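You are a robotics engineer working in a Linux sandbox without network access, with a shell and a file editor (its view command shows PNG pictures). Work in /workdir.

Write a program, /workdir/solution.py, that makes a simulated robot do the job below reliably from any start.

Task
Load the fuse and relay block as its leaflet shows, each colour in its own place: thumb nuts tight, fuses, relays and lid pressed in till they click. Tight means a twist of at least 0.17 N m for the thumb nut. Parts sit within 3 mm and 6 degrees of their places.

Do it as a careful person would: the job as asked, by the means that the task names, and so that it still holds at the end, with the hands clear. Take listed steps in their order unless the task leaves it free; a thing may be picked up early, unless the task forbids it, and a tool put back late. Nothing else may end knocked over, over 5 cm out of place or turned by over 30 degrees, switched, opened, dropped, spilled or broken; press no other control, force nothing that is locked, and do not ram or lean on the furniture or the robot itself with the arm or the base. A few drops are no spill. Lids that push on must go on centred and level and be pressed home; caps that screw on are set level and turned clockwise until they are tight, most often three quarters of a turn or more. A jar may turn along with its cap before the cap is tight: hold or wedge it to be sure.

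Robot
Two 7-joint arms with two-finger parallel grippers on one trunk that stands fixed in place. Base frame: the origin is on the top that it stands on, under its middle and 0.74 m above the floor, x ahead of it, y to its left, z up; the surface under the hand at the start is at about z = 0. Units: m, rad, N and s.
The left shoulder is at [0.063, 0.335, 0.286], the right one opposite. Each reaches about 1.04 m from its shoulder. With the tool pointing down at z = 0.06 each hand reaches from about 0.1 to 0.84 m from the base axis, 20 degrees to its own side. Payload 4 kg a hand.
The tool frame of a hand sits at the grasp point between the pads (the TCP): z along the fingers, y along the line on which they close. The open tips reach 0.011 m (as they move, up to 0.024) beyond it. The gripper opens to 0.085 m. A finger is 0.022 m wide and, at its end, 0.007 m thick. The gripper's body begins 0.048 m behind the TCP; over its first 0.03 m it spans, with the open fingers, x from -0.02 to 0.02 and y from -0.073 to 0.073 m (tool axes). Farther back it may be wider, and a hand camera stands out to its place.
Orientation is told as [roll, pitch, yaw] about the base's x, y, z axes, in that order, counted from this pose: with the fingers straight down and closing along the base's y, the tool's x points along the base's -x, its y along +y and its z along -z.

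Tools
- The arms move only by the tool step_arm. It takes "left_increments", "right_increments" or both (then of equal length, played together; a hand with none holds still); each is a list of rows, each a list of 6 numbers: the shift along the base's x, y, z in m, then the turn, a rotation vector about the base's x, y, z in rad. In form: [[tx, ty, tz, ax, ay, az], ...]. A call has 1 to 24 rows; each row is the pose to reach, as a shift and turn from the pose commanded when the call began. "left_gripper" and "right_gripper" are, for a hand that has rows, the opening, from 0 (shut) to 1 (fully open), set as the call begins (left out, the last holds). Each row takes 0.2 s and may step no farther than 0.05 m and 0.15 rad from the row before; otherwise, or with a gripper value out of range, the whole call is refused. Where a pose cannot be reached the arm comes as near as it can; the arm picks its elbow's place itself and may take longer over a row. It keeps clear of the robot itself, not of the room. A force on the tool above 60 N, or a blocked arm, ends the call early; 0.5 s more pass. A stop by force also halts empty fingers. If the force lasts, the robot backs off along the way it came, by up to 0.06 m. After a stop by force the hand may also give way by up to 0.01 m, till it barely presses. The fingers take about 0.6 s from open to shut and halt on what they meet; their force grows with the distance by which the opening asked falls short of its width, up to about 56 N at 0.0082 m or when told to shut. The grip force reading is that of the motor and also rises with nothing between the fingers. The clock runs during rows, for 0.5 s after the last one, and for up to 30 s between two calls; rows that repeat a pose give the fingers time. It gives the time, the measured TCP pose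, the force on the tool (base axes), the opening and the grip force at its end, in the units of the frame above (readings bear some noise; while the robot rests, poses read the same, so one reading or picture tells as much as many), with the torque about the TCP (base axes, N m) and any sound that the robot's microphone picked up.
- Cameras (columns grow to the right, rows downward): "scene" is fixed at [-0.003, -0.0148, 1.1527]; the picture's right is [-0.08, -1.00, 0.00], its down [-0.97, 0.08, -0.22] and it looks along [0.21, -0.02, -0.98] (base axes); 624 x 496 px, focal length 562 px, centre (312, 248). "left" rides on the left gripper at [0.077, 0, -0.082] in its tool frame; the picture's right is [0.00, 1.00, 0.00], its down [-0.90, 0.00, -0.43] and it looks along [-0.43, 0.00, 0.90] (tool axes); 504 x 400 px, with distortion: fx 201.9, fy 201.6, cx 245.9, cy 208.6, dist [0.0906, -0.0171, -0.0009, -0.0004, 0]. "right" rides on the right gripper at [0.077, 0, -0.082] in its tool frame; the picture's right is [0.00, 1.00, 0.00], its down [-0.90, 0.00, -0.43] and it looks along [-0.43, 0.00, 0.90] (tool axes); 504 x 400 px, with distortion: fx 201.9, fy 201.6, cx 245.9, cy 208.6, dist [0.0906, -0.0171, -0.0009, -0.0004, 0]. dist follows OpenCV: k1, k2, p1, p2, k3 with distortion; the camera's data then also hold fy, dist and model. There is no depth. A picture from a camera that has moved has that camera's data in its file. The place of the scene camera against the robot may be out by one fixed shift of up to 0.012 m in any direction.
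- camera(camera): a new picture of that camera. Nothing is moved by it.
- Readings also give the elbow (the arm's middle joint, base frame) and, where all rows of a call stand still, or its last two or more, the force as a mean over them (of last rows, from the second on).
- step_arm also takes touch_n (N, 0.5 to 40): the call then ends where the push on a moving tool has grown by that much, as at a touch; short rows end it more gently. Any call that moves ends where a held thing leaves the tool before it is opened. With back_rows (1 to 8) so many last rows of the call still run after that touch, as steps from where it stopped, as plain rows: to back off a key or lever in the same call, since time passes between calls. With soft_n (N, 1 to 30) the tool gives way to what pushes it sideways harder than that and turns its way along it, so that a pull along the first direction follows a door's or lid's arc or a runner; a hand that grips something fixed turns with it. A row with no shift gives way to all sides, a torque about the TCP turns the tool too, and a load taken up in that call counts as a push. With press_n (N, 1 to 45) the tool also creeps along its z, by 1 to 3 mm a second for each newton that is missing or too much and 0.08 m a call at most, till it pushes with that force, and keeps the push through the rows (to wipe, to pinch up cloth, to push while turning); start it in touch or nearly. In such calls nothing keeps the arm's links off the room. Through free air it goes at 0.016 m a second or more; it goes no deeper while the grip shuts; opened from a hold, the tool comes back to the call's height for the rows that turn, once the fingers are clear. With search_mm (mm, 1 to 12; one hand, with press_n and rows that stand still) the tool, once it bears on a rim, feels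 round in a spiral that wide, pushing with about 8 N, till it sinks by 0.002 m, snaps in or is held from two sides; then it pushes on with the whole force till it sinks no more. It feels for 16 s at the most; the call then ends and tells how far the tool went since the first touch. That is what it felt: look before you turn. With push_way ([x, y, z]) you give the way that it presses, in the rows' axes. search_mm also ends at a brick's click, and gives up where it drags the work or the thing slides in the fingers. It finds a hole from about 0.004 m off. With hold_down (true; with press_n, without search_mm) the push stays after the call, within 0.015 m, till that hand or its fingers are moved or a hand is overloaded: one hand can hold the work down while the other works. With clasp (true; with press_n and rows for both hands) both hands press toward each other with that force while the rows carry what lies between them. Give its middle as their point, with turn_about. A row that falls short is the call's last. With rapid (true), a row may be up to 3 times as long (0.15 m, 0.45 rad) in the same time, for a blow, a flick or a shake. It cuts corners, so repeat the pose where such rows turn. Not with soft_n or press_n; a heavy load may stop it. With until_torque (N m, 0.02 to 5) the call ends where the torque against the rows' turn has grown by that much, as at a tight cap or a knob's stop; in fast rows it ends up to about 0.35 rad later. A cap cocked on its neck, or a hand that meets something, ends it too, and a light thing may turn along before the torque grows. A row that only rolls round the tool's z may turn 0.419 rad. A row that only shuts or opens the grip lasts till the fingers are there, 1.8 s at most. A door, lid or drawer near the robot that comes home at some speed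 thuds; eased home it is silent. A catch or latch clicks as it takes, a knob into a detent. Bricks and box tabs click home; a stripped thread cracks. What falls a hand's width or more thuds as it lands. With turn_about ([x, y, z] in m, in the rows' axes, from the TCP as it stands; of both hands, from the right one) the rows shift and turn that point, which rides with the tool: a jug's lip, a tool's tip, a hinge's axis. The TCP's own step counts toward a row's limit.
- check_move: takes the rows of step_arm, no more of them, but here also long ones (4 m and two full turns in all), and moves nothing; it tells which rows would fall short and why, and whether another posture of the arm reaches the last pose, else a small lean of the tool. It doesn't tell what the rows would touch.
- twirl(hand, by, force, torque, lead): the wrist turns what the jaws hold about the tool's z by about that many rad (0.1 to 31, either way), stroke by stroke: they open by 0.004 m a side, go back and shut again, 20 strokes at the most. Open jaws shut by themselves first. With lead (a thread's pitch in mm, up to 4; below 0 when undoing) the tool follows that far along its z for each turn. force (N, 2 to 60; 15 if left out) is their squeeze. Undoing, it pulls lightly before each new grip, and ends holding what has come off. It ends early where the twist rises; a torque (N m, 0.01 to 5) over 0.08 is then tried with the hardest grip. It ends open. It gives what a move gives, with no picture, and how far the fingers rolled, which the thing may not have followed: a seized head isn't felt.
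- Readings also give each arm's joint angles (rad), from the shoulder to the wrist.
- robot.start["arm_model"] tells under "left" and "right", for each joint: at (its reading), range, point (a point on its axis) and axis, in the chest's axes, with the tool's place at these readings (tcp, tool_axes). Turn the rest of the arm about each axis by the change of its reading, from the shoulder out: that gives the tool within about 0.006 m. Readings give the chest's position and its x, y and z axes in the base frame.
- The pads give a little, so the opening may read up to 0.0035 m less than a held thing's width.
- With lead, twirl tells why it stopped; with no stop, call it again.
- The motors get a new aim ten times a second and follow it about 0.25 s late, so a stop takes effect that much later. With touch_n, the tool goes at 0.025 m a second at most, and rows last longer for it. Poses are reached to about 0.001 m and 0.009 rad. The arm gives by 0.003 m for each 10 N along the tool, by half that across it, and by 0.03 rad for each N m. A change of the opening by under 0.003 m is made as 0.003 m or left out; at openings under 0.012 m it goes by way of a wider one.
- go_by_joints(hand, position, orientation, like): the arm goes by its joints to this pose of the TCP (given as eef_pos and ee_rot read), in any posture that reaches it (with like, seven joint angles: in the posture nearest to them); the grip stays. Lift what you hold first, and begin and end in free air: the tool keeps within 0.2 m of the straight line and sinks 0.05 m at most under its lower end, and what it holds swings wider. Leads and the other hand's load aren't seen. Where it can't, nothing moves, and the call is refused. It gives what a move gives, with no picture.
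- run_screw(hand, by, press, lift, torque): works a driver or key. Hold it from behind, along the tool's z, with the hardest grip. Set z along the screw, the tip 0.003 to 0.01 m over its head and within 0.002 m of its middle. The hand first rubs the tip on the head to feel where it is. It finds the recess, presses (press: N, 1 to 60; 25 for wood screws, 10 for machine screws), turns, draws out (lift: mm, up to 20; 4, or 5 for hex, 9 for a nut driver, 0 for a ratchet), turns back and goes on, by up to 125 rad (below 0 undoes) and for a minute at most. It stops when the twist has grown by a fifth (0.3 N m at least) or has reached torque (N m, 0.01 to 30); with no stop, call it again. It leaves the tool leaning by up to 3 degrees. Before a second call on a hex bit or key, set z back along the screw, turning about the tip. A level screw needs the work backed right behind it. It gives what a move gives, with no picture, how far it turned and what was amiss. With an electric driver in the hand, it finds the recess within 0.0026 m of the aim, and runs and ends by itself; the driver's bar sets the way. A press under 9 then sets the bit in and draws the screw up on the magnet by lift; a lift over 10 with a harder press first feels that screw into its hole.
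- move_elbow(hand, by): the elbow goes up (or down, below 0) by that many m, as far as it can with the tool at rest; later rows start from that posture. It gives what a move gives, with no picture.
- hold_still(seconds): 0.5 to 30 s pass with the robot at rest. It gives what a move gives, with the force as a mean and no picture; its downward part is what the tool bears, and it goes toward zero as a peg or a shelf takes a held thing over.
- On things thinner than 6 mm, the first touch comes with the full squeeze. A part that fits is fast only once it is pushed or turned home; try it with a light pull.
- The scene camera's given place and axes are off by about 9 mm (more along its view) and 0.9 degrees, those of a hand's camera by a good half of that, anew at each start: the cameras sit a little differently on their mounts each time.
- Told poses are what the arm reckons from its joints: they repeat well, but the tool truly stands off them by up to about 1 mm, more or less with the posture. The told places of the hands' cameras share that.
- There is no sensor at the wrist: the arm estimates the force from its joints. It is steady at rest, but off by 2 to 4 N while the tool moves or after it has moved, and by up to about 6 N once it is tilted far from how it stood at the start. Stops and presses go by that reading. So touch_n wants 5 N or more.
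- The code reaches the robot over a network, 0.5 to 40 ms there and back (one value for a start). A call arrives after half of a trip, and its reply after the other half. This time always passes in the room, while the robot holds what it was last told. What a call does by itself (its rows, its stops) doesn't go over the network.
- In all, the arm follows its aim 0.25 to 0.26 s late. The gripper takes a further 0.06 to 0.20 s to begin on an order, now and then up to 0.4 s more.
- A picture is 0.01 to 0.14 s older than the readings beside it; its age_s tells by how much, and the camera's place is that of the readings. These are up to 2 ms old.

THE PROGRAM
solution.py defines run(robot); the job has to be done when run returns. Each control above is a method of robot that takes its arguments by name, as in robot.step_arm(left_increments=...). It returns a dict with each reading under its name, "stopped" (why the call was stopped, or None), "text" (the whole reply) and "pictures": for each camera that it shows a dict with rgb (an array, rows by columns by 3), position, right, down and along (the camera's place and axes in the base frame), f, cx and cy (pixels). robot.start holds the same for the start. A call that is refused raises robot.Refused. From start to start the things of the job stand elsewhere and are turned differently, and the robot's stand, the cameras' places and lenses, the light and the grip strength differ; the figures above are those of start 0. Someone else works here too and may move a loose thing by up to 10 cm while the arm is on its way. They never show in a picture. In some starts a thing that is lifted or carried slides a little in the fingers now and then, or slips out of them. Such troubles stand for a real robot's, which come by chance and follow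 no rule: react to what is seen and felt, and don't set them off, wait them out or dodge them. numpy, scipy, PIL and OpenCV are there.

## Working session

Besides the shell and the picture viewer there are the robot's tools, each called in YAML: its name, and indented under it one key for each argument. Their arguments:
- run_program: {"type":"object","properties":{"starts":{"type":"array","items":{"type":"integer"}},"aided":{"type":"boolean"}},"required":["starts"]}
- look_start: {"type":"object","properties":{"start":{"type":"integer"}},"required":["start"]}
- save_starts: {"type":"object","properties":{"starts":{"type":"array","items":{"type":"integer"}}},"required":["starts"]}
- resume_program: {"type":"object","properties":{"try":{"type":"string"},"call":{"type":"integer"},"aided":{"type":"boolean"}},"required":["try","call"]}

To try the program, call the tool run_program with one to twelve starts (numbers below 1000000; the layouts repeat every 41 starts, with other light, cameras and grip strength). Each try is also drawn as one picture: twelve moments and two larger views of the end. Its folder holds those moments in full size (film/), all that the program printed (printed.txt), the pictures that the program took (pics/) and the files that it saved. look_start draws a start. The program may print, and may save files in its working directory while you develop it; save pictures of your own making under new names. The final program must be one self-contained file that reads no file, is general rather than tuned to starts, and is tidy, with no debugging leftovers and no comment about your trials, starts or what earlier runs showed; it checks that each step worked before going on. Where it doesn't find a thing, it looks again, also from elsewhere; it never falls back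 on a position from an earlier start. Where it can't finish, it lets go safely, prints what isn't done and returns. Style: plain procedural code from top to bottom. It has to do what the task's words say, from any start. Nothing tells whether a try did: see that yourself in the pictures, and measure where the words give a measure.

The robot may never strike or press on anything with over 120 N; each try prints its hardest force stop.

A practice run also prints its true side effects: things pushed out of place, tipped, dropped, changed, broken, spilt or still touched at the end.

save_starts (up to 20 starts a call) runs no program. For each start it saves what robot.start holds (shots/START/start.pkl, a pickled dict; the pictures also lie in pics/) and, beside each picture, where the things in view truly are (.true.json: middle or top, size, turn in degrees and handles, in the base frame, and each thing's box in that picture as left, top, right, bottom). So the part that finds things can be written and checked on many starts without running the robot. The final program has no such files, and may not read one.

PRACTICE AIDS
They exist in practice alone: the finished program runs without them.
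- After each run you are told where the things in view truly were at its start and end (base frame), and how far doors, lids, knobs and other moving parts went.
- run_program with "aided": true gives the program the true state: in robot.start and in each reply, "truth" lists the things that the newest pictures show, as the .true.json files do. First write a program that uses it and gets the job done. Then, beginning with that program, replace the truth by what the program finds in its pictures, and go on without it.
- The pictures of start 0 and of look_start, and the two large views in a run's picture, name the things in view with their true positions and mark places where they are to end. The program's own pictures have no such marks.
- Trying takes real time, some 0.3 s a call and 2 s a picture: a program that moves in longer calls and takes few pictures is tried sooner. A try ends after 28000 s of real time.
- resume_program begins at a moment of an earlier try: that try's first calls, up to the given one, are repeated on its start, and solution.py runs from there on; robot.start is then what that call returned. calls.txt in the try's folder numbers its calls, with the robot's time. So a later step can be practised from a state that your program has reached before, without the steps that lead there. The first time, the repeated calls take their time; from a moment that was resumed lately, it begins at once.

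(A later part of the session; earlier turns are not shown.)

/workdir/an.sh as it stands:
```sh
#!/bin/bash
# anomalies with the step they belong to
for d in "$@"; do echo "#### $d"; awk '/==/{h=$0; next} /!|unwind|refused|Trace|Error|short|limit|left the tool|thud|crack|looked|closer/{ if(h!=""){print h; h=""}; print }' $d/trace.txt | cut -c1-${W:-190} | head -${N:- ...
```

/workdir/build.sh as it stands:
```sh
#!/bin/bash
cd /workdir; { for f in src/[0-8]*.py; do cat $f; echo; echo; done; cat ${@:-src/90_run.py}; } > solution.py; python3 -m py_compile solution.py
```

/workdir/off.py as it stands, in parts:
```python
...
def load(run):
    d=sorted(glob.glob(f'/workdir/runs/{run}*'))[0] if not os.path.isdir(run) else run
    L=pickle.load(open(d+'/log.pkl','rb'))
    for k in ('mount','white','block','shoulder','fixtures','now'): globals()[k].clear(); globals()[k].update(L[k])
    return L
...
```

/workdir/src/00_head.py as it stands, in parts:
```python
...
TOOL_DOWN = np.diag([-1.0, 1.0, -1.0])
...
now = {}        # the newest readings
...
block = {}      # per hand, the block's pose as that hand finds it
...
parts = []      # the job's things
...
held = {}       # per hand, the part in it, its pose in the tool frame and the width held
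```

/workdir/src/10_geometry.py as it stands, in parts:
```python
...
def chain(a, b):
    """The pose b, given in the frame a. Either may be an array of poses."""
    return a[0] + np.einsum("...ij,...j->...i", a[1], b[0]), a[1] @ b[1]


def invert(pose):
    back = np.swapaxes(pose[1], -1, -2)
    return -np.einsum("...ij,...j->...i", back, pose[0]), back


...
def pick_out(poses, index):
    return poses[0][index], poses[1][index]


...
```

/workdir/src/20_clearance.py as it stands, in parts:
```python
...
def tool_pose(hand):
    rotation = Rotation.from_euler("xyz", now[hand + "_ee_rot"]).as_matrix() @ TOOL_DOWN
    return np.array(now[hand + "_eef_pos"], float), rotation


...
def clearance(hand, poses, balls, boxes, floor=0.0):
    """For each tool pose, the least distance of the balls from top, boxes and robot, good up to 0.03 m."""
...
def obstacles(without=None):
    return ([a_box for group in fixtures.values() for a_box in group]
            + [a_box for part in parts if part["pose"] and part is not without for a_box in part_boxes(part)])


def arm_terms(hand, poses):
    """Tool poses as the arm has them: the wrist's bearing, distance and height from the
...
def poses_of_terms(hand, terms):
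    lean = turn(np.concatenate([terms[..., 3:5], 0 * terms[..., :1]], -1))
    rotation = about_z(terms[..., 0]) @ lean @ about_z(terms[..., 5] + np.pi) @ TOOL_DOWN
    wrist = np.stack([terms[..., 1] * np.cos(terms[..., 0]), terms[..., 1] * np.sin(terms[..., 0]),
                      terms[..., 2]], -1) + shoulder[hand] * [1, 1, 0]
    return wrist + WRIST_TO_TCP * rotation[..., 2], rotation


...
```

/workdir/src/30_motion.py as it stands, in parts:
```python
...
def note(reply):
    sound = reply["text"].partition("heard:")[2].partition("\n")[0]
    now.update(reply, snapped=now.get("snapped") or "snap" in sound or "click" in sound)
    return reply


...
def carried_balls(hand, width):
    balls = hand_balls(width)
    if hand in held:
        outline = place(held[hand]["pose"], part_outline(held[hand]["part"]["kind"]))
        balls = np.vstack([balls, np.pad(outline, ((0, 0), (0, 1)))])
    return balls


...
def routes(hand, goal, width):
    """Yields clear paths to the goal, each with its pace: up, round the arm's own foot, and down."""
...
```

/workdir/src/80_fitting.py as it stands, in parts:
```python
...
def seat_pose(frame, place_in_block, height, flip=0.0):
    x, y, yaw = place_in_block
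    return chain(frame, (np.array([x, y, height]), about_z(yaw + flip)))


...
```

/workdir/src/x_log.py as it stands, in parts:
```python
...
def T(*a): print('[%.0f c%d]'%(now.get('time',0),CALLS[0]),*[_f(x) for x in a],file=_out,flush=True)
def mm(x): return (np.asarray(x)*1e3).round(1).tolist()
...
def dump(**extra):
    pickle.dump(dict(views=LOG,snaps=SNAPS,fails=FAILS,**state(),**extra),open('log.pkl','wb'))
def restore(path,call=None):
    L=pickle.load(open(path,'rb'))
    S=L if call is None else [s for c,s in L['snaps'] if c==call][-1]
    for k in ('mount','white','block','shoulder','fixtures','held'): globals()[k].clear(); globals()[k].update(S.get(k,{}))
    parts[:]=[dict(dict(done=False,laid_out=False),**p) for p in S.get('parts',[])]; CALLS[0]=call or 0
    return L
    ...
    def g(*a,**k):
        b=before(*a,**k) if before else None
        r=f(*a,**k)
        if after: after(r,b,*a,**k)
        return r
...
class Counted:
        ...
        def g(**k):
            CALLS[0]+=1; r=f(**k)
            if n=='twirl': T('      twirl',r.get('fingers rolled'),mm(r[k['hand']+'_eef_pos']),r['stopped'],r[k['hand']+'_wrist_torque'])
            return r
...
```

```bash
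cd /workdir; for d in runs/0{19,21,23,34}_*; do awk -v d=$d '/ take .* w(34|38) /{l=$0; n=0; on=1; next} on{n++; if(/take failed/){print d, "FAIL", l; on=0} else if(/set down|!put/){print d, "ok  ", l; on=0}}' $d/trace.txt; done | cut -c6-150; echo; grep -c '!nudge' runs/0{19,21,23,34}_*/trace.txt | grep -v ':0'; for s in 63 64 68 70 72 73 74 65 66 67; do N=14 W=170 ./an.sh runs/034_start$s | grep -v "unwind\|looked for"; done
```

```text
019_start0 ok   [902 c349]   take right stage [335.2, -248.5, 4.5] up[1.0, 0.0, 0.0] v-2.8 w34 gap5 tilt15
019_start0 ok   [1166 c498]   take left stage [322.9, -227.9, 4.5] up[1.0, 0.0, 0.0] v-1.5 w34 gap8 tilt0
019_start1 ok   [1511 c733]   take right stage [584.4, -287.9, 11.0] up[1.0, 0.0, 0.0] v3.0 w38 gap8 tilt30
019_start1 ok   [1659 c800]   take left stage [101.2, -233.1, 11.0] up[1.0, 0.0, 0.0] v3.5 w38 gap8 tilt15
021_start19 ok   [1022 c392]   take left stage [234.6, -180.8, 4.5] up[1.0, 0.0, 0.0] v-0.8 w34 gap8 tilt0
021_start28 ok   [1624 c750]   take right stage [426.3, -234.5, 11.0] up[1.0, 0.0, 0.0] v1.3 w38 gap8 tilt0
021_start4 ok   [1056 c432]   take left stage [56.7, -133.4, 4.5] up[1.0, 0.0, 0.0] v-1.3 w34 gap8 tilt15
021_start5 ok   [1669 c798]   take right stage [606.4, -318.2, 11.0] up[1.0, 0.0, 0.0] v3.3 w38 gap8 tilt15
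021_start5 ok   [2003 c997]   take left stage [156.4, -54.4, 14.0] up[0.0, 1.0, 0.0] v-0.2 w38 gap8 tilt45
021_start7 ok   [1238 c523]   take left stage [92.2, -164.0, 4.5] up[1.0, 0.0, 0.0] v-1.0 w34 gap8 tilt15
023_start11 ok   [852 c309]   take right stage [569.9, -182.7, 4.5] up[1.0, 0.0, 0.0] v-1.9 w34 gap8 tilt15
023_start11 FAIL [1000 c393]   take left stage [221.1, -279.6, 4.5] up[1.0, 0.0, 0.0] v-0.9 w34 gap8 tilt0
023_start11 FAIL [1036 c413]   take left stage [221.9, -279.1, 6.2] up[0.99, 0.11, 0.02] v-2.0 w34 gap8 tilt9
023_start11 ok   [1075 c439]   take left stage [223.3, -284.2, 4.5] up[1.0, 0.0, 0.0] v-2.3 w34 gap8 tilt0
023_start18 ok   [952 c389]   take right stage [273.1, -128.5, 4.5] up[1.0, 0.0, 0.0] v-0.6 w34 gap8 tilt0
023_start20 FAIL [1182 c488]   take left stage [427.6, 184.9, 4.5] up[1.0, 0.0, 0.0] v-1.3 w34 gap8 tilt0
023_start8 ok   [1079 c429]   take left stage [263.9, -185.1, 4.5] up[1.0, 0.0, 0.0] v-1.4 w34 gap8 tilt15
034_start64 ok   [842 c291]   take left stage [131.7, -244.4, 4.5] up[1.0, 0.0, 0.0] v-1.5 w34 gap8 tilt15
034_start64 FAIL [1628 c1001]   take right stage [601.2, -203.3, 11.0] up[1.0, 0.0, 0.0] v3.2 w38 gap8 tilt15
034_start64 ok   [2091 c1248]   take left stage [421.2, 30.1, 11.0] up[1.0, 0.0, 0.0] v3.1 w38 gap8 tilt15
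034_start65 ok   [1084 c439]   take right stage [609.5, -96.3, 4.5] up[1.0, 0.0, 0.0] v-1.3 w34 gap8 tilt15
034_start66 ok   [970 c371]   take left stage [257.0, -290.0, 4.5] up[1.0, 0.0, 0.0] v-0.7 w34 gap8 tilt0
034_start66 ok   [1292 c544]   take left stage [93.6, -249.0, 11.0] up[1.0, 0.0, 0.0] v2.4 w38 gap8 tilt30
034_start67 ok   [1195 c493]   take left stage [223.6, 50.2, 4.5] up[1.0, 0.0, 0.0] v-1.3 w34 gap8 tilt0
034_start68 FAIL [852 c291]   take right stage [230.1, -445.8, 4.5] up[1.0, 0.0, 0.0] v-2.2 w34 gap8 tilt30
034_start68 FAIL [890 c318]   take right stage [222.6, -441.1, 4.5] up[1.0, 0.0, 0.0] v-2.4 w34 gap8 tilt30
034_start68 FAIL [1073 c442]   take right stage [216.7, -436.5, 4.5] up[1.0, 0.0, 0.0] v-3.5 w34 gap8 tilt30
034_start68 FAIL [1110 c467]   take right stage [210.8, -430.2, 4.5] up[1.0, 0.0, 0.0] v-2.4 w34 gap8 tilt30
034_start68 ok   [1226 c540]   take left stage [118.6, -218.1, 4.5] up[1.0, 0.0, 0.0] v-0.9 w34 gap8 tilt15
034_start68 ok   [1649 c772]   take right stage [507.5, -240.6, 4.5] up[1.0, 0.0, 0.0] v-0.0 w34 gap8 tilt0
034_start70 ok   [2123 c1055]   take left stage [429.5, 35.0, 11.0] up[1.0, 0.0, 0.0] v3.4 w38 gap8 tilt15
034_start71 ok   [850 c297]   take left stage [88.2, -185.0, 4.5] up[1.0, 0.0, 0.0] v-2.9 w34 gap8 tilt15
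034_start71 FAIL [1028 c402]   take right stage [271.4, -376.2, 12.4] up[0.81, 0.59, 0.05] v-2.0 w34 gap8 tilt36
034_start71 FAIL [1062 c426]   take right stage [274.3, -374.4, 4.5] up[1.0, 0.0, 0.0] v-2.0 w34 gap8 tilt15
034_start71 FAIL [1096 c450]   take right stage [274.0, -374.6, 4.5] up[1.0, 0.0, 0.0] v-3.9 w34 gap8 tilt15
034_start71 FAIL [1136 c476]   take right stage [274.9, -368.7, 4.5] up[1.0, 0.0, 0.0] v-3.1 w34 gap8 tilt15
034_start71 FAIL [1177 c502]   take left stage [275.5, -364.2, 4.5] up[1.0, 0.0, 0.0] v-3.4 w34 gap8 tilt15
034_start71 FAIL [1186 c508]   take right stage [275.5, -364.2, 4.5] up[1.0, 0.0, 0.0] v-3.9 w34 gap8 tilt15
034_start71 ok   [1225 c533]   take left stage [275.6, -348.4, 4.5] up[1.0, 0.0, 0.0] v-1.7 w34 gap8 tilt0
034_start73 ok   [1542 c675]   take right stage [427.3, 49.1, 11.0] up[1.0, 0.0, 0.0] v3.5 w38 gap8 tilt0
034_start74 ok   [981 c384]   take right stage [273.0, -89.7, 4.5] up[1.0, 0.0, 0.0] v-0.5 w34 gap8 tilt0

runs/019_start0/trace.txt:2
runs/019_start1/trace.txt:1
runs/023_start18/trace.txt:2
runs/034_start63/trace.txt:1
runs/034_start68/trace.txt:1
runs/034_start71/trace.txt:40
runs/034_start74/trace.txt:1
#### runs/034_start63
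[802 c278] == blue fuse [-5.0, 73.0]
[841 c302]   !lost blue fuse [413.5, 360.8, 4.5] False
[841 c302]   !take failed
[869 c319]   !lost blue fuse [414.3, 360.6, 4.5] False
[869 c319]   !take failed
[907 c348]   !lost blue fuse [415.0, 359.4, 4.5] False
[907 c348]   !take failed
[928 c363]   !lost blue fuse [414.9, 359.5, 4.5] False
[928 c363]   !take failed
#### runs/034_start64
[927 c336] == yellow fuse [-5.0, 17.0]
[927 c337]     short right [0.138, -0.036, 0.023] [0.33, 0.26, 0.18, 0.99, 0.35, 1.91] right hand would fall short: row 22, 23, 24 (row 22: joint 3, 7 at its end (1 is at
[927 c338]     short right [0.138, -0.036, 0.023] [0.33, 0.26, 0.18, 0.99, 0.35, 1.91] right hand would fall short: row 22, 23, 24 (row 22: joint 3, 7 at its end (1 is at
[927 c339]     short right [0.138, -0.036, 0.023] [0.33, 0.26, 0.18, 0.99, 0.35, 1.91] right hand would fall short: row 22, 23, 24 (row 22: joint 3, 7 at its end (1 is at
[931 c343]     short right [0.138, -0.036, 0.023] [0.33, 0.26, 0.18, 0.99, 0.35, 1.91] right hand would fall short: row 22, 23, 24 (row 22: joint 3, 7 at its end (1 is at
[931 c344]     short right [0.138, -0.036, 0.023] [0.33, 0.26, 0.18, 0.99, 0.35, 1.91] right hand would fall short: row 22, 23, 24 (row 22: joint 3, 7 at its end (1 is at
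[931 c345]     short right [0.138, -0.036, 0.023] [0.33, 0.26, 0.18, 0.99, 0.35, 1.91] right hand would fall short: row 22, 23, 24 (row 22: joint 3, 7 at its end (1 is at
[931 c345]    !travel failed right [0.138, -0.036, 0.063] None [-1.64, -0.29, -2.42, 1.44, -0.2, 1.49, -2.35]
[931 c345]   !take failed
[931 c346]     short right [0.346, -0.624, 0.331] [-0.8, 0.41, 0.64, 0.0, -0.0, 0.0] right hand would fall short: row 24 (row 24: joint 1 at its end (1 is at the shoulder
[931 c347]     short right [0.346, -0.624, 0.331] [-0.8, 0.41, 0.64, 0.0, -0.0, 0.0] right hand would fall short: row 24 (row 24: joint 1 at its end (1 is at the shoulder
[931 c348]     short right [0.346, -0.624, 0.331] [-0.8, 0.41, 0.64, 0.0, -0.0, 0.0] right hand would fall short: row 24 (row 24: joint 1 at its end (1 is at the shoulder
#### runs/034_start68
[852 c291] == red fuse [-5.0, 45.0]
[866 c299]   !lost red fuse [232.3, -444.5, 27.5] True
[867 c300]   !take failed
[890 c318]   closer [222.6, -441.1, 4.5] up[1.0, 0.0, 0.0] true-bel [0.4, 0.1, 0.5] tilt 90 yaw 121.0
[901 c324]   !lost red fuse [225.5, -439.5, 27.7] True
[902 c325]   !take failed
[930 c344]   closer [217.1, -436.4, 4.5] up[1.0, 0.0, 0.0] true-bel [0.9, 1.4, 0.5] tilt 90 yaw 122.0
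[939 c350]   !lost red fuse [216.4, -435.9, 4.5] False
[939 c350]   !take failed
[965 c368]   closer [217.5, -436.4, 4.5] up[1.0, 0.0, 0.0] true-bel [0.5, 1.4, 0.5] tilt 90 yaw 122.0
#### runs/034_start70
[211 c130] == orange main fuse [52.4, 51.5]
[476 c306]   closer [193.3, 241.7, 7.0] up[0.0, 0.0, 1.0] true-bel [-0.3, 0.3, 0.0] tilt 0 yaw 178.0
[496 c320] == red thumb nut [52.4, 77.0]
[508 c330]   closer [265.2, 195.6, 12.5] up[0.0, 0.0, 1.0] true-bel [-176.2, -91.6, 0.5] tilt 0 yaw -1.0
[1264 c531] == yellow fuse [-5.0, 17.0]
[1280 c537]   !lost yellow fuse [110.6, 34.1, 4.5] False
[1280 c537]   !take failed
[1530 c692] == green fuse [-51.0, 73.0]
#### runs/034_start72
[979 c384] == green fuse [-51.0, 73.0]
[984 c387]   !take failed
[1047 c426] == yellow fuse [-51.0, 45.0]
[1064 c437]   closer [304.0, -287.4, 9.3] up[0.95, -0.3, -0.04] true-bel [0.0, 0.4, -1.3] tilt 90 yaw -156.0
[1079 c446]     short left [0.179, 0.021, 0.03] [-1.2, 0.33, 0.34, -0.0, -0.0, 1.73] left hand would fall short: row 3, 4, 5 (row 3: joint 4 at its end (1 is at the shoul
[1079 c447]     short left [0.179, 0.021, 0.03] [-1.2, 0.33, 0.34, -0.0, -0.0, 1.73] left hand would fall short: row 6, 7 (row 6: joint 4 at its end (1 is at the shoulder
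[1100 c454]   !lost yellow fuse [173.1, 18.2, 4.5] False
[1127 c474]   closer [172.5, 17.6, 4.5] up[1.0, 0.0, 0.0] true-bel [0.5, 0.4, 0.5] tilt 90 yaw -150.0
#### runs/034_start73
[981 c365] == red fuse [-51.0, 101.0]
[999 c376]   closer [398.3, -185.8, 4.5] up[1.0, 0.0, 0.0] true-bel [0.7, -0.2, 0.5] tilt 90 yaw -33.0
[1628 c721] == teal relay [-49.0, -39.7]
[1653 c738]   !take failed
#### runs/034_start74
[732 c239] == blue fuse [-5.0, 73.0]
[761 c254]       step p [142.6, -172.9, 42.1] F [0.4, -0.6, -0.1] w 0.0 | stopped in row 9 (left hand): the held thing left the tool
[907 c345] == red fuse [-51.0, 101.0]
[926 c356]   closer [307.1, -85.8, 4.5] up[1.0, 0.0, 0.0] true-bel [0.9, -1.2, 2.5] tilt 98 yaw -158.0
[926 c356]   !nudge red fuse [307.1, -85.8, 4.5] up[1.0, 0.0, 0.0] ('left', [330.5, -92.9, 28.9], [0.0, 0.3, -0.96], [-39.0, 0.0, 0.0])
[949 c364]   !lost red fuse [267.3, -85.5, 4.3] True
[981 c384]   closer [273.0, -89.7, 4.5] up[1.0, 0.0, 0.0] true-bel [-0.0, -0.3, 0.5] tilt 90 yaw 20.0
[1291 c553] == black relay [49.0, -39.7]
[1330 c571]   !not in [-1.1, -0.5, 3.6]
[1331 c572]   !put aside
#### runs/034_start65
[1084 c439] == yellow fuse [-51.0, 45.0]
[1105 c450]       step p [595.6, -162.2, 65.9] F [-0.3, 1.8, -0.8] w 0.0 | stopped in row 13 (right hand): the held thing left the tool
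[1105 c450]    !travel failed right [0.609, -0.16, 0.067] stopped in row 13 (right hand): the held thing left the tool; the commanded pose is now the measured one [0.14, 
[1105 c450]   !lost yellow fuse [595.6, -162.2, 65.9] True
[1137 c471]   closer [590.1, -164.5, 4.5] up[1.0, 0.0, 0.0] true-bel [0.9, -0.5, 0.5] tilt 90 yaw 20.0
[1438 c641] == purple relay [0.0, -39.7]
[1455 c652]   closer [236.9, 23.8, 11.0] up[1.0, 0.0, 0.0] true-bel [0.1, -0.8, 0.0] tilt 90 yaw -84.0
#### runs/034_start66
[1035 c410] == green fuse [-51.0, 73.0]
[1204 c502] == blue fuse [-51.0, 17.0]
[1222 c512]     short left [0.457, 0.061, 0.027] [-0.9, 0.51, 0.29, 0.49, 0.19, 1.95] left hand would fall short: row 6, 7, 8, 9, 10, 11, 12, 13 (row 6: joint 4 at its en
#### runs/034_start67
[1409 c619] == purple relay [0.0, -39.7]
[1421 c629]   closer [430.6, 144.1, 11.0] up[1.0, 0.0, 0.0] true-bel [0.4, -1.1, 0.0] tilt 90 yaw 70.0
```

```bash
cd /workdir; awk '/c278\] ==/{on=1} on{print; if(++n>70) exit}' runs/034_start63/trace.txt | grep -v "looked for" | cut -c1-170 | head -44; echo ...; awk '/==/{if(t)print $1,t; t=$0}' runs/034_start63/trace.txt | tr '\n' ';' | cut -c1-900
```

```text
[802 c278] == blue fuse [-5.0, 73.0]
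[802 c278]   take left stage [283.6, -4.6, 4.5] up[1.0, 0.0, 0.0] v2.4 w29 gap8 tilt0
[817 c284]     refit [0.0, -0.5, 0.0] 0.9deg fill 0.87 true-bel [-0.6, 0.1, 0.5] tilt 90 yaw -114.0
[835 c296]     refit [1.2, 1.1, 0.0] 0.6deg fill 0.87 true-bel [-1.0, -0.9, 0.5] tilt 90 yaw -90.0
[835 c296]     set down True [413.8, 360.8, 4.5] [1.2, 1.1, 0.0]
[835 c296]   take left direct [415.0, 361.9, 4.5] up[1.0, 0.0, 0.0] v0.2 w29 gap8 tilt60
[838 c299]     refit [-1.5, -1.1, 0.0] 1.0deg fill 0.93 true-bel [0.5, 0.2, 0.5] tilt 90 yaw -90.0
[840 c301]       step p [413.8, 385.9, 52.6] F [0.4, -3.7, 0.5] w 44.6 | stopped in row 6 (left hand): TOUCH
[841 c302]   !lost blue fuse [413.5, 360.8, 4.5] False
[841 c302]   !take failed
[858 c313]   take left direct [414.2, 360.9, 4.5] up[1.0, 0.0, 0.0] v-1.0 w29 gap8 tilt60
[865 c316]     refit [0.1, -0.3, 0.0] 1.3deg fill 0.94 true-bel [-0.3, 0.4, 0.5] tilt 90 yaw -90.0
[868 c318]       step p [415.0, 387.3, 53.8] F [-1.0, -1.7, 1.5] w 44.6 | stopped in row 6 (left hand): TOUCH
[869 c319]   !lost blue fuse [414.3, 360.6, 4.5] False
[869 c319]   !take failed
[878 c328]   take left stage [414.7, 360.8, 4.5] up[1.0, 0.0, 0.0] v2.7 w29 gap8 tilt0
[885 c331]     refit [-0.1, 1.2, 0.0] 0.7deg fill 0.88 true-bel [-0.7, -1.0, 0.5] tilt 90 yaw -90.0
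[900 c342]     refit [0.5, -0.9, 0.0] 0.7deg fill 0.84 true-bel [0.7, -0.9, 0.5] tilt 90 yaw -60.0
[900 c342]     set down True [413.8, 360.8, 4.5] [0.5, -0.9, 0.0]
[900 c342]   take left direct [414.3, 359.9, 4.5] up[1.0, 0.0, 0.0] v0.2 w29 gap8 tilt60
[903 c345]     refit [0.6, -0.5, 0.0] 0.8deg fill 0.91 true-bel [0.0, -0.4, 0.5] tilt 90 yaw -60.0
[906 c347]       step p [402.0, 382.1, 45.1] F [-3.1, -2.9, 0.5] w 44.6 | stopped in row 9 (left hand): TOUCH
[907 c348]   !lost blue fuse [415.0, 359.4, 4.5] False
[907 c348]   !take failed
[918 c357]   take left direct [414.4, 359.7, 4.5] up[1.0, 0.0, 0.0] v-1.0 w29 gap8 tilt60
[924 c360]     refit [0.5, -0.1, 0.0] 0.4deg fill 0.91 true-bel [0.1, -0.5, 0.5] tilt 90 yaw -60.0
[927 c362]       step p [401.7, 383.2, 45.3] F [-0.4, -2.6, 3.4] w 44.6 | stopped in row 9 (left hand): TOUCH
[928 c363]   !lost blue fuse [414.9, 359.5, 4.5] False
[928 c363]   !take failed
[948 c374]   take left stage [414.5, 360.0, 4.5] up[1.0, 0.0, 0.0] v2.7 w29 gap8 tilt0
[957 c378]     refit [-0.5, 0.6, 0.0] 0.4deg fill 0.84 true-bel [1.0, -1.6, 0.5] tilt 90 yaw -60.0
[971 c389]     refit [0.7, 0.3, 0.0] 1.2deg fill 0.84 true-bel [0.6, -1.1, 0.5] tilt 90 yaw -60.0
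[971 c389]     set down True [413.7, 400.8, 4.5] [0.7, 0.3, 0.0]
[971 c389]   take left direct [414.4, 401.1, 4.5] up[1.0, 0.0, 0.0] v0.2 w29 gap8 tilt60
[973 c392]     refit [0.5, -0.9, 0.0] 0.9deg fill 0.90 true-bel [0.1, -0.2, 0.5] tilt 90 yaw -60.0
[976 c394]       step p [402.0, 423.8, 52.7] F [-1.8, -4.0, 3.4] w 44.6 | stopped in row 6 (left hand): TOUCH
[977 c395]   !lost blue fuse [414.9, 400.2, 4.5] False
[977 c395]   !take failed
[997 c406]   take left direct [414.5, 400.7, 4.5] up[1.0, 0.0, 0.0] v-1.0 w29 gap8 tilt60
[1005 c410]     refit [0.5, -0.8, 0.0] 0.9deg fill 0.91 true-bel [0.0, 0.1, 0.5] tilt 90 yaw -60.0
[1008 c412]       step p [401.7, 423.3, 53.7] F [-1.9, -3.6, 1.8] w 44.6 | stopped in row 6 (left hand): TOUCH
[1009 c413]   !lost blue fuse [415.0, 399.9, 4.5] False
[1009 c413]   !take failed
[1028 c424]   take right stage [388.3, -316.1, 4.5] up[1.0, 0.0, 0.0] v1.9 w29 gap8 tilt0
...
[243 [198 c132] == orange main fuse [52.4, 51.5];[510 [243 c160] == red thumb nut [52.4, 77.0];[752 [510 c207] == red thumb nut [52.4, 26.0];[802 [752 c247] == green fuse [-5.0, 101.0];[1095 [802 c278] == blue fuse [-5.0, 73.0];[1299 [1095 c464] == red fuse [-5.0, 45.0];[1364 [1299 c597] == yellow fuse [-5.0, 17.0];[1442 [1364 c636] == red fuse [-51.0, 101.0];[1824 [1442 c680] == green fuse [-51.0, 73.0];[1913 [1824 c924] == yellow fuse [-51.0, 45.0];[2038 [1913 c969] == blue fuse [-51.0, 17.0];[2085 [2038 c1044] == black relay [49.0, -39.7];[2133 [2085 c1071] == purple relay [49.0, -89.7];[2207 [2133 c1098] == purple relay [0.0, -39.7];[2261 [2207 c1140] == teal relay [0.0, -89.7];[2303 [2261 c1170] == teal relay [-49.0, -39.7];[2366 [2303 c1194] == black relay [-49.0, -89.7];
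```

```bash
cd /workdir; awk '/c336\] ==/{on=1} on' runs/034_start64/trace.txt | grep -v "looked for" | awk '/short/{s++; next} {if(s)print "      ("s" short)"; s=0; print}' | cut -c1-210 | head -60; grep -n "force\|limit" runs/034_start64/trace.txt | cut -c1-260
```

```text
[927 c336] == yellow fuse [-5.0, 17.0]
[927 c336]   take right direct [121.8, -15.5, 4.5] up[1.0, 0.0, 0.0] v-0.4 w29 gap8 tilt60
      (3 short)
[931 c342]     unwind right [-1.5, -1.02, -1.86, 1.58, -1.01, 1.32, -1.78] [-1.64, -0.29, -2.42, 1.44, -0.2, 1.49, -2.35]
      (3 short)
[931 c345]    !travel failed right [0.138, -0.036, 0.063] None [-1.64, -0.29, -2.42, 1.44, -0.2, 1.49, -2.35]
[931 c345]   !take failed
[931 c345]   take left direct [121.8, -15.5, 4.5] up[1.0, 0.0, 0.0] v-0.6 w29 gap8 tilt60
      (3 short)
[934 c351]     unwind right [-1.64, -0.29, -2.42, 1.44, -0.2, 1.49, -2.35] [-1.91, -0.25, -2.79, 1.44, -0.08, 1.47, -2.46]
      (3 short)
[934 c354]    !travel failed right [0.346, -0.624, 0.331] None [-1.91, -0.25, -2.79, 1.44, -0.08, 1.47, -2.46]
[935 c357]     unwind right [-1.91, -0.25, -2.79, 1.44, -0.08, 1.47, -2.46] [-1.9, -0.25, -2.79, 1.44, -0.08, 1.47, -2.47]
      (3 short)
[937 c363]     unwind right [-1.9, -0.25, -2.79, 1.44, -0.08, 1.47, -2.47] [-1.85, -0.25, -2.72, 1.44, -0.11, 1.47, -2.45]
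      (3 short)
[937 c366]    !travel failed right [0.346, -0.624, 0.331] None [-1.85, -0.25, -2.72, 1.44, -0.11, 1.47, -2.45]
[964 c373]     refit [0.4, 1.4, 0.0] 0.4deg fill 0.85 true-bel [-0.2, 0.2, 0.5] tilt 90 yaw 128.0
[977 c380]     held: seen [0, 0, 0] 0mrad true-bel [-0.8, -7.1, 0.6] tilt 26 yaw -91.0
[981 c382]       step p [319.7, 56.7, 86.1] F [1.2, 0.7, 0.9] w 29.5 | stopped in row 9 (left hand): TOUCH
[998 c383]       step p [319.6, 51.6, 81.7] F [3.3, 1.9, 7.5] w 29.3 | the left tool went since the first touch: [0.0003, -0.0051, -0.0045]
[998 c383]   !not in [-0.1, -6.0, 8.6]
[1000 c385]   !put aside
[1004 c387]       step p [275.7, 24.1, 71.6] F [-0.3, 0.2, 0.4] w 29.5 | stopped in row 7 (left hand): the force on the tool passed its limit at 81 N (the readings are from after the stop)
[1004 c387]    !travel failed left [0.116, 0.036, 0.063] stopped in row 7 (left hand): the force on the tool passed its limit at 81 N (the readings are from after the stop); the commanded pose is now the measur
[1004 c387]     set down False [94.7, 19.5, 4.5] None
[1011 c390]     unwind left [0.11, 1.47, -1.59, 1.66, 0.99, 1.61, 0.18] [0.61, 0.32, -0.22, 1.43, 0.05, 1.43, 1.13]
[1011 c390]    !travel failed left [0.116, -0.204, 0.063] None [0.61, 0.32, -0.22, 1.43, 0.05, 1.43, 1.13]
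[1011 c390]     set down False [94.8, -220.5, 4.5] None
[1021 c393]       step p [115.5, 155.7, 24.9] F [0.4, 0.9, 0.7] w 29.5 | stopped in row 14 (left hand): TOUCH
[1023 c396]     refit [-1.8, -4.3, 0.0] 3.3deg fill 0.80 true-bel [0.2, 0.9, 0.5] tilt 90 yaw -137.0
[1023 c396]     set down True [94.7, 139.5, 4.5] [-1.8, -4.3, 0.0]
[1023 c396]   take left direct [92.8, 135.1, 4.5] up[1.0, 0.0, 0.0] v-0.9 w29 gap8 tilt60
      (3 short)
[1025 c402]     unwind right [-1.85, -0.25, -2.71, 1.44, -0.11, 1.47, -2.44] [-1.85, -0.25, -2.71, 1.44, -0.11, 1.47, -2.44]
      (3 short)
[1025 c405]    !travel failed right [0.346, -0.624, 0.331] None [-1.85, -0.25, -2.71, 1.44, -0.11, 1.47, -2.44]
[1026 c408]     unwind right [-1.85, -0.25, -2.71, 1.44, -0.11, 1.47, -2.44] [-1.8, -0.26, -2.64, 1.44, -0.12, 1.48, -2.42]
      (3 short)
[1028 c414]     unwind right [-1.8, -0.26, -2.64, 1.44, -0.12, 1.48, -2.42] [-1.8, -0.26, -2.64, 1.43, -0.12, 1.48, -2.43]
      (3 short)
[1028 c417]    !travel failed right [0.346, -0.624, 0.331] None [-1.8, -0.26, -2.64, 1.43, -0.12, 1.48, -2.43]
[1029 c420]     refit [-0.5, 0.1, 0.0] 1.8deg fill 0.87 true-bel [0.7, 0.8, 0.5] tilt 90 yaw -137.0
[1048 c428]     held: seen [0, 0, 0] 0mrad true-bel [0.4, 0.5, 0.7] tilt 1 yaw 90.0
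[1053 c430]     in [0.7, 0.6, 1.4]
      (3 short)
[1057 c438]     unwind right [-1.79, -0.27, -2.64, 1.43, -0.13, 1.48, -2.43] [-1.8, -0.26, -2.64, 1.44, -0.13, 1.48, -2.42]
      (3 short)
[1057 c441]    !travel failed right [0.346, -0.624, 0.331] None [-1.8, -0.26, -2.64, 1.44, -0.13, 1.48, -2.42]
[1058 c444]     unwind right [-1.8, -0.26, -2.64, 1.44, -0.13, 1.48, -2.42] [-1.79, -0.26, -2.64, 1.44, -0.13, 1.47, -2.42]
      (3 short)
[1060 c450]     unwind right [-1.79, -0.26, -2.64, 1.44, -0.13, 1.47, -2.42] [-1.79, -0.27, -2.63, 1.43, -0.13, 1.48, -2.42]
      (3 short)
[1060 c453]    !travel failed right [0.346, -0.624, 0.331] None [-1.79, -0.27, -2.63, 1.43, -0.13, 1.48, -2.42]
      (6 short)
[1060 c459]    !travel failed left [0.32, 0.077, 0.112] None [0.34, 0.39, 0.06, 2.39, -1.23, 0.56, -0.72]
[1069 c464]       step p [319.3, 77.5, 88.3] F [-0.7, -0.3, 0.3] w 0.0 | stopped in row 11 (right hand): TOUCH
[1072 c465]     push from 6.1 to -0.0 F [-1.1, -0.6, 12.2] drift [-0.1, 0.4] 0.009
[1074 c468] == red fuse [-51.0, 101.0]
[1074 c468]   take left stage [483.3, 72.9, 4.5] up[1.0, 0.0, 0.0] v2.0 w29 gap8 tilt0
124:[1004 c387]       step p [275.7, 24.1, 71.6] F [-0.3, 0.2, 0.4] w 29.5 | stopped in row 7 (left hand): the force on the tool passed its limit at 81 N (the readings are from after the stop)
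125:[1004 c387]    !travel failed left [0.116, 0.036, 0.063] stopped in row 7 (left hand): the force on the tool passed its limit at 81 N (the readings are from after the stop); the commanded pose is now the measured one [0.11, 1.47, -1.59, 1.66, 0.99, 1.61, 0
```

```bash
cd /workdir; ls runs/034_start64; sed -n '383,390p' runs/034_start64/calls.txt | cut -c1-1500; grep -n "grey lid" runs/034_start63/trace.txt | cut -c1-200;  awk '/== grey lid/{on=1} on' runs/034_start63/trace.txt | cut -c1-200
```

```text
calls.txt
film
film.png
log.pkl
pics
printed.txt
solution.py
trace.txt
383 1003.8 s step_arm
384 1007.7 s step_arm
385 1011.1 s move_elbow
386 1013.5 s check_move
387 1017.3 s step_arm
388 1021.0 s step_arm
389 1021.9 s step_arm
390 1023.0 s step_arm
6:[198 c132]    grey lid [-67.7, 218.4, 36.0] up[0.0, 0.0, 1.0] None
364:[2366 c1233] == grey lid [0.0, 0.0]
367:[2369 c1236]   !lost grey lid [-67.7, 218.4, 36.0] False
369:[2397 c1254]   looked for grey lid [-53.7, 38.8, 107.2] up[0.16, 0.47, 0.87] None true-bel [413.7, 574.2, -71.2] tilt 0 yaw 14.0
370:[2397 c1254]   !nudge grey lid [-53.7, 38.8, 107.2] up[0.16, 0.47, 0.87] None
372:[2397 c1254]   !lost grey lid [-53.7, 38.8, 107.2] False
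374:[2512 c1335]   looked for grey lid [363.0, 614.4, 36.0] up[0.0, 0.0, 1.0] None 
[2366 c1233] == grey lid [0.0, 0.0]
[2366 c1233]   take left stage [-67.7, 218.4, 36.0] up[0.0, 0.0, 1.0] v4.1 w14 gap8 tilt60
[2369 c1236]     refit [-22.6, 6.6, 0.0] 4.0deg fill 0.62 true-bel [450.2, 388.0, 0.0] tilt 0 yaw 14.0
[2369 c1236]   !lost grey lid [-67.7, 218.4, 36.0] False
[2369 c1236]   !take failed
[2397 c1254]   looked for grey lid [-53.7, 38.8, 107.2] up[0.16, 0.47, 0.87] None true-bel [413.7, 574.2, -71.2] tilt 0 yaw 14.0
[2397 c1254]   !nudge grey lid [-53.7, 38.8, 107.2] up[0.16, 0.47, 0.87] None
[2397 c1254]   !make room
[2397 c1254]   !lost grey lid [-53.7, 38.8, 107.2] False
[2427 c1275]     unwind left [0.12, 0.55, 1.53, 1.54, -0.55, 1.57, 0.6] [-0.82, 0.24, -0.02, 1.44, 0.01, 1.46, -0.0]
[2512 c1335]   looked for grey lid [363.0, 614.4, 36.0] up[0.0, 0.0, 1.0] None 
[2512 c1335]   take left direct [363.0, 614.4, 36.0] up[0.0, 0.0, 1.0] v3.0 w14 gap8 tilt0
[2516 c1338]     refit [-5.1, -2.9, 0.0] 0.2deg fill 0.71 
[2527 c1345]     held: seen [0, 0, 0] 0mrad 
[2533 c1347]     in [0.1, 0.0, 0.3]
[2538 c1349]     push from 1.5 to -0.1 F [-3.1, 1.3, 17.5] drift [-0.2, -0.6] 0.009
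[2545 c1354] cpu 145.8144
```

```bash
cd /workdir; cat > t44.py <<'E'
exec(open('off.py').read())
L=load('034_start64')
for k,(S,hand,goal,a) in enumerate(L['fails']):
    if S['now']['stopped'] and '81 N' in S['now']['stopped']: break
now.update(S['now']); parts[:]=S['parts']; held.update(S['held']); held[hand]['part']=[p for p in parts if p['kind']=='fuse' and not p['pose']][0]
print(now['text']); print('after',tool_pose(hand)[0]*1e3,tool_pose(hand)[1][:,2],tool_pose(hand)[1][:,0])
print('goal',goal[0]*1e3,goal[1][:,2],goal[1][:,0])
for flip in (0,np.pi):
    home=seat_pose(block[hand],(-.005,.017,np.pi/2),.046,flip); g=chain(home,invert(held[hand]['pose']))
    print(flip,g[0]*1e3,g[1][:,2])
    if abs(g[0][1]-.0567)<.004:
        now[hand+'_eef_pos']=np.array([.3196,.0516,.1217]); now[hand+'_ee_rot']=Rotation.from_matrix(g[1]@TOOL_DOWN).as_euler('xyz')
        print(arm_terms(hand,tool_pose(hand)),arm_terms(hand,goal))
        for path,pace in routes(hand,goal,.0295):
            print(pace,len(path[0])); c=clearance(hand,path,carried_balls(hand,.0295),obstacles())
            for i in range(0,len(c),max(len(c)//10,1)): print('  ',path[0][i]*1e3,path[1][i][:,2],round(c[i]*1e3),arm_terms(hand,pick_out(path,i)))
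            break
E
python3 t44.py
```

```text
time: 1003.8
left_eef_pos: [0.2757, 0.0241, 0.0716]
left_ee_rot: [0.478, 0.063, 1.203]
left_contact_force: [-0.3, 0.2, 0.4]
left_wrist_torque: [0.02, -0.1, 0.11]
left_gripper_width: 0.0295
left_finger_force: 67.6
left_joint angles: [0.106, 1.47, -1.593, 1.658, 0.986, 1.607, 0.176]
left_elbow: [0.4769, 0.297, 0.3349]
right_eef_pos: [0.2695, 0.0228, 0.3509]
right_ee_rot: [0.002, -0.005, 1.562]
right_contact_force: [1.0, -1.6, -0.2]
right_wrist_torque: [-0.03, -0.04, 0.01]
right_gripper_width: 0.0
right_finger_force: 54.6
right_joint angles: [-1.847, -0.253, -2.71, 1.44, -0.11, 1.468, -2.445]
right_elbow: [0.0721, -0.221, 0.6929]
left joints allow a turn about the tool's z of: [3.142, -4.189]
chest position: [-0.0, 0.0001, 0.2857]
chest axes: [[1.0, 0.0, 0.0], [0.0, 1.0, 0.0], [0.0, 0.0, 1.0]]
stops so far: 1, the hardest at 81 N
stopped in row 7 (left hand): the force on the tool passed its limit at 81 N (the readings are from after the stop); the commanded pose is now the measured one
after [275.7  24.1  71.6] [-0.45  0.11 -0.89] [-0.36 -0.93  0.06]
goal [116.09  36.07  63.4 ] [-0.68 -0.53 -0.5 ] [-0.39 -0.31  0.87]
0 [319.68  95.45  73.08] [ 0.   -0.5  -0.87]
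3.141592653589793 [319.69  57.65  73.08] [-0.    0.5  -0.87]
[-1.03  0.5   0.39  0.27  0.45 -0.54] [-0.45  0.3   0.22 -0.94  0.46 -2.03]
0.044 56
   [319.6  51.6 121.7] [-0.    0.5  -0.87] -52 [-1.03  0.5   0.39  0.27  0.45 -0.54]
   [308.36  45.74  98.94] [-0.12  0.44 -0.89] -43 [-0.98  0.51  0.37  0.16  0.45 -0.68]
   [297.28  38.68  79.87] [-0.23  0.37 -0.9 ] -40 [-0.92  0.51  0.36  0.05  0.45 -0.82]
   [285.6   31.97  64.53] [-0.33  0.29 -0.9 ] -36 [-0.87  0.51  0.34 -0.07  0.45 -0.95]
   [272.47  26.73  52.91] [-0.42  0.2  -0.88] -32 [-0.82  0.5   0.33 -0.18  0.45 -1.09]
   [257.04  23.66  44.96] [-0.5   0.1  -0.86] -28 [-0.76  0.49  0.31 -0.29  0.46 -1.23]
   [238.73  22.91  40.59] [-0.57 -0.01 -0.82] -23 [-0.71  0.47  0.29 -0.4   0.46 -1.37]
   [217.26  24.23  39.63] [-0.62 -0.12 -0.77] -17 [-0.66  0.44  0.28 -0.51  0.46 -1.51]
   [192.84  27.04  41.91] [-0.66 -0.23 -0.71] -7 [-0.6   0.41  0.26 -0.63  0.46 -1.64]
   [166.13  30.54  47.2 ] [-0.68 -0.34 -0.64] 8 [-0.55  0.37  0.25 -0.74  0.46 -1.78]
   [138.25  33.92  55.22] [-0.69 -0.45 -0.57] 16 [-0.49  0.33  0.23 -0.85  0.46 -1.92]
   [116.09  36.07  63.4 ] [-0.68 -0.53 -0.5 ] 18 [-0.45  0.3   0.22 -0.94  0.46 -2.03]
```

```bash
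cd /workdir; awk '$2>925 && $2<938' runs/034_start64/calls.txt | tr '\n' ';'; echo; grep -h "unwind" runs/0{21,23,34}_*/trace.txt | grep -v "c[0-9]\] " | awk '{print $4,$5,$6,$7,$9,"->",$12,$13,$14}' | tr -d '[],' | awk '{ok=($9<0.2&&$9>-0.2); print (ok?"ok ":"BAD"), $0}' | sort | awk '$1=="BAD"{b++; if(b<400 && !($4>-0.3&&$4<-0.2))print} $1=="ok"{n++; if($4<0||$5>1.9||$5<-1.9) print} END{print n,b}' | head -40
```

```text
336 926.6 s step_arm;337 926.8 s check_move;338 926.8 s check_move;339 926.8 s check_move;340 928.9 s step_arm;341 931.3 s move_elbow;342 931.3 s check_move;343 931.3 s check_move;344 931.4 s check_move;345 931.4 s check_move;346 931.4 s check_move;347 931.4 s check_move;348 932.3 s step_arm;349 933.7 s move_elbow;350 933.7 s check_move;351 933.8 s check_move;352 933.8 s check_move;353 934.5 s step_arm;354 935.3 s move_elbow;355 935.3 s check_move;356 935.3 s check_move;357 935.3 s check_move;358 936.0 s step_arm;359 936.8 s move_elbow;360 936.8 s check_move;361 936.9 s check_move;362 936.9 s check_move;
BAD left 0.11 0.61 1.6 2.53 -> -0.18 0.28 0.86
BAD left 0.11 1.47 -1.59 0.99 -> 0.61 0.32 -0.22
BAD left 0.71 1.28 -1.39 1.25 -> 0.68 1.45 -1.96
BAD left 1.26 1.01 0.23 2.63 -> 1.46 0.23 0.39
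BAD left 1.37 0.91 0.44 2.42 -> 1.68 0.26 0.7
BAD right -0.53 0.17 0.51 2.94 -> -0.55 0.24 0.56
BAD right -0.55 0.24 0.56 3.01 -> -0.55 0.25 0.56
BAD right -1.5 -1.02 -1.86 -1.01 -> -1.64 -0.29 -2.42
BAD right -1.52 -0.91 -2.18 -0.76 -> -1.62 -0.27 -2.57
BAD right -1.82 -0.69 -2.57 -0.43 -> -2.0 -0.24 -2.89
BAD right 0.11 0.71 1.73 2.45 -> -0.34 0.25 0.61
ok  right -2.58 -1.16 -1.9 -1.09 -> 0.03 0.24 -0.02
ok  right 1.73 -0.29 2.39 0.2 -> -0.81 0.23 -0.02
47 51
```

```bash
cd /workdir; cat > src/x_e13.py <<'E'
def gbj(robot,hand,terms,like):
    position, rotation = poses_of_terms(hand, np.array(terms,float))
    try:
        note(robot.go_by_joints(hand=hand, position=position.tolist(), like=like, orientation=Rotation.from_matrix(rotation @ TOOL_DOWN).as_euler("xyz").tolist()))
        T('OK',terms,np.round(now[hand+'_joint angles'],2),mm(now[hand+'_eef_pos'])); return True
    except robot.Refused as e: T('refused',terms,str(e)[:400]); return False
def run(robot):
    L=restore('/workdir/runs/034_start64/log.pkl',336); note(robot.start); robot=Counted(robot); hand='right'
    T(np.round(now[hand+'_joint angles'],2),arm_terms(hand,tool_pose(hand)),now['left_eef_pos'])
    b=float(arm_terms(hand,tool_pose(hand))[0])
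    for terms in ([b,.41,.66,0,0,0],[b,.33,.70,0,0,0],[b-.3,.41,.66,0,0,0],[0,.41,.66,0,0,0],[-.8,.41,.64,0,0,0]):
        if gbj(robot,hand,terms,[terms[0],.25,0,1.4,0,1.5,0]): break
    dump()
E
./build.sh src/90_run.py src/x_log.py src/x_e13.py; python3 - <<'E'
import pickle
S=pickle.load(open('/workdir/shots/0/start.pkl','rb')); print(S['arm_model']['right']['range'])
E
```

```text
[[-3.05433, 3.05433], [-2.19911, 2.19911], [-3.05433, 3.05433], [0.03491, 2.53073], [-3.05433, 3.05433], [-2.04204, 2.04204], [-3.05433, 3.05433]]
```

resume_program:
  try: "034_start64"
  call: 340

```text
start 64: the program ran to its end; ended at 935 s after 2 calls; force stops 0; side effects: none; picture: runs/035_start64/film.png
truly, at the start (base frame, m): main fuse middle [0.166, 0.315, 0.007], turned -137.0 degrees; maxi fuse middle [0.132, -0.244, 0.005], turned 109.0 degrees; maxi fuse middle [0.194, -0.188, 0.005], turned -152.0 degrees; maxi fuse middle [0.563, -0.313, 0.005], turned -18.0 degrees; maxi fuse middle [0.454, -0.383, 0.005], turned 76.0 degrees; maxi fuse middle [0.349, -0.405, 0.005], turned 122.0 degrees; maxi fuse middle [0.404, -0.106, 0.005], turned -169.0 degrees; maxi fuse middle [0.483, 0.074, 0.005], turned -166.0 degrees; maxi fuse middle [0.122, -0.014, 0.005], turned 128.0 degrees; plug-in relay middle [0.467, 0.003, 0.011], turned -147.0 degrees; plug-in relay middle [0.476, -0.11, 0.011], turned 129.0 degrees; plug-in relay middle [0.153, -0.119, 0.011], turned -32.0 degrees; plug-in relay middle [0.323, -0.107, 0.011], turned -15.0 degrees; plug-in relay middle [0.601, -0.202, 0.011], turned 87.0 degrees; plug-in relay middle [0.542, -0.222, 0.011], turned 40.0 degrees; thumb nut middle [0.212, 0.187, 0.013], turned -103.0 degrees
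truly, at the end (base frame, m): main fuse middle [0.378, 0.111, 0.059], turned 90.0 degrees; maxi fuse middle [0.32, 0.105, 0.041], turned -90.0 degrees; maxi fuse middle [0.194, -0.188, 0.005], turned -152.0 degrees; maxi fuse middle [0.563, -0.313, 0.005], turned -18.0 degrees; maxi fuse middle [0.454, -0.383, 0.005], turned 76.0 degrees; maxi fuse middle [0.32, 0.161, 0.042], turned -90.0 degrees; maxi fuse middle [0.32, 0.133, 0.042], turned -90.0 degrees; maxi fuse middle [0.483, 0.074, 0.005], turned -166.0 degrees; maxi fuse middle [0.122, -0.014, 0.005], turned 128.0 degrees; plug-in relay middle [0.467, 0.003, 0.011], turned -147.0 degrees; plug-in relay middle [0.476, -0.11, 0.011], turned 129.0 degrees; plug-in relay middle [0.153, -0.119, 0.011], turned -32.0 degrees; plug-in relay middle [0.323, -0.107, 0.011], turned -15.0 degrees; plug-in relay middle [0.601, -0.202, 0.011], turned 87.0 degrees; plug-in relay middle [0.542, -0.222, 0.011], turned 40.0 degrees; thumb nut middle [0.377, 0.137, 0.066], turned -7.0 degrees
```

```bash
cd /workdir; cat runs/035_start64/trace.txt
```

```text
[929 c336] [-1.29, -0.63, -1.54, 1.43, -0.64, 1.7, -1.92] [1.031, 0.408, 0.661, 0.003, -0.004, -2.602] [0.3452, 0.6239, 0.3316]
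[929 c337] refused [1.0310759366209024, 0.41, 0.66, 0, 0, 0] it found no way there; nothing moved
[935 c338] OK [1.0310759366209024, 0.33, 0.7, 0, 0, 0] [1.0, 0.04, -0.03, 1.55, 0.0, 1.55, 0.0] [229.2, -47.1, 390.2]
```

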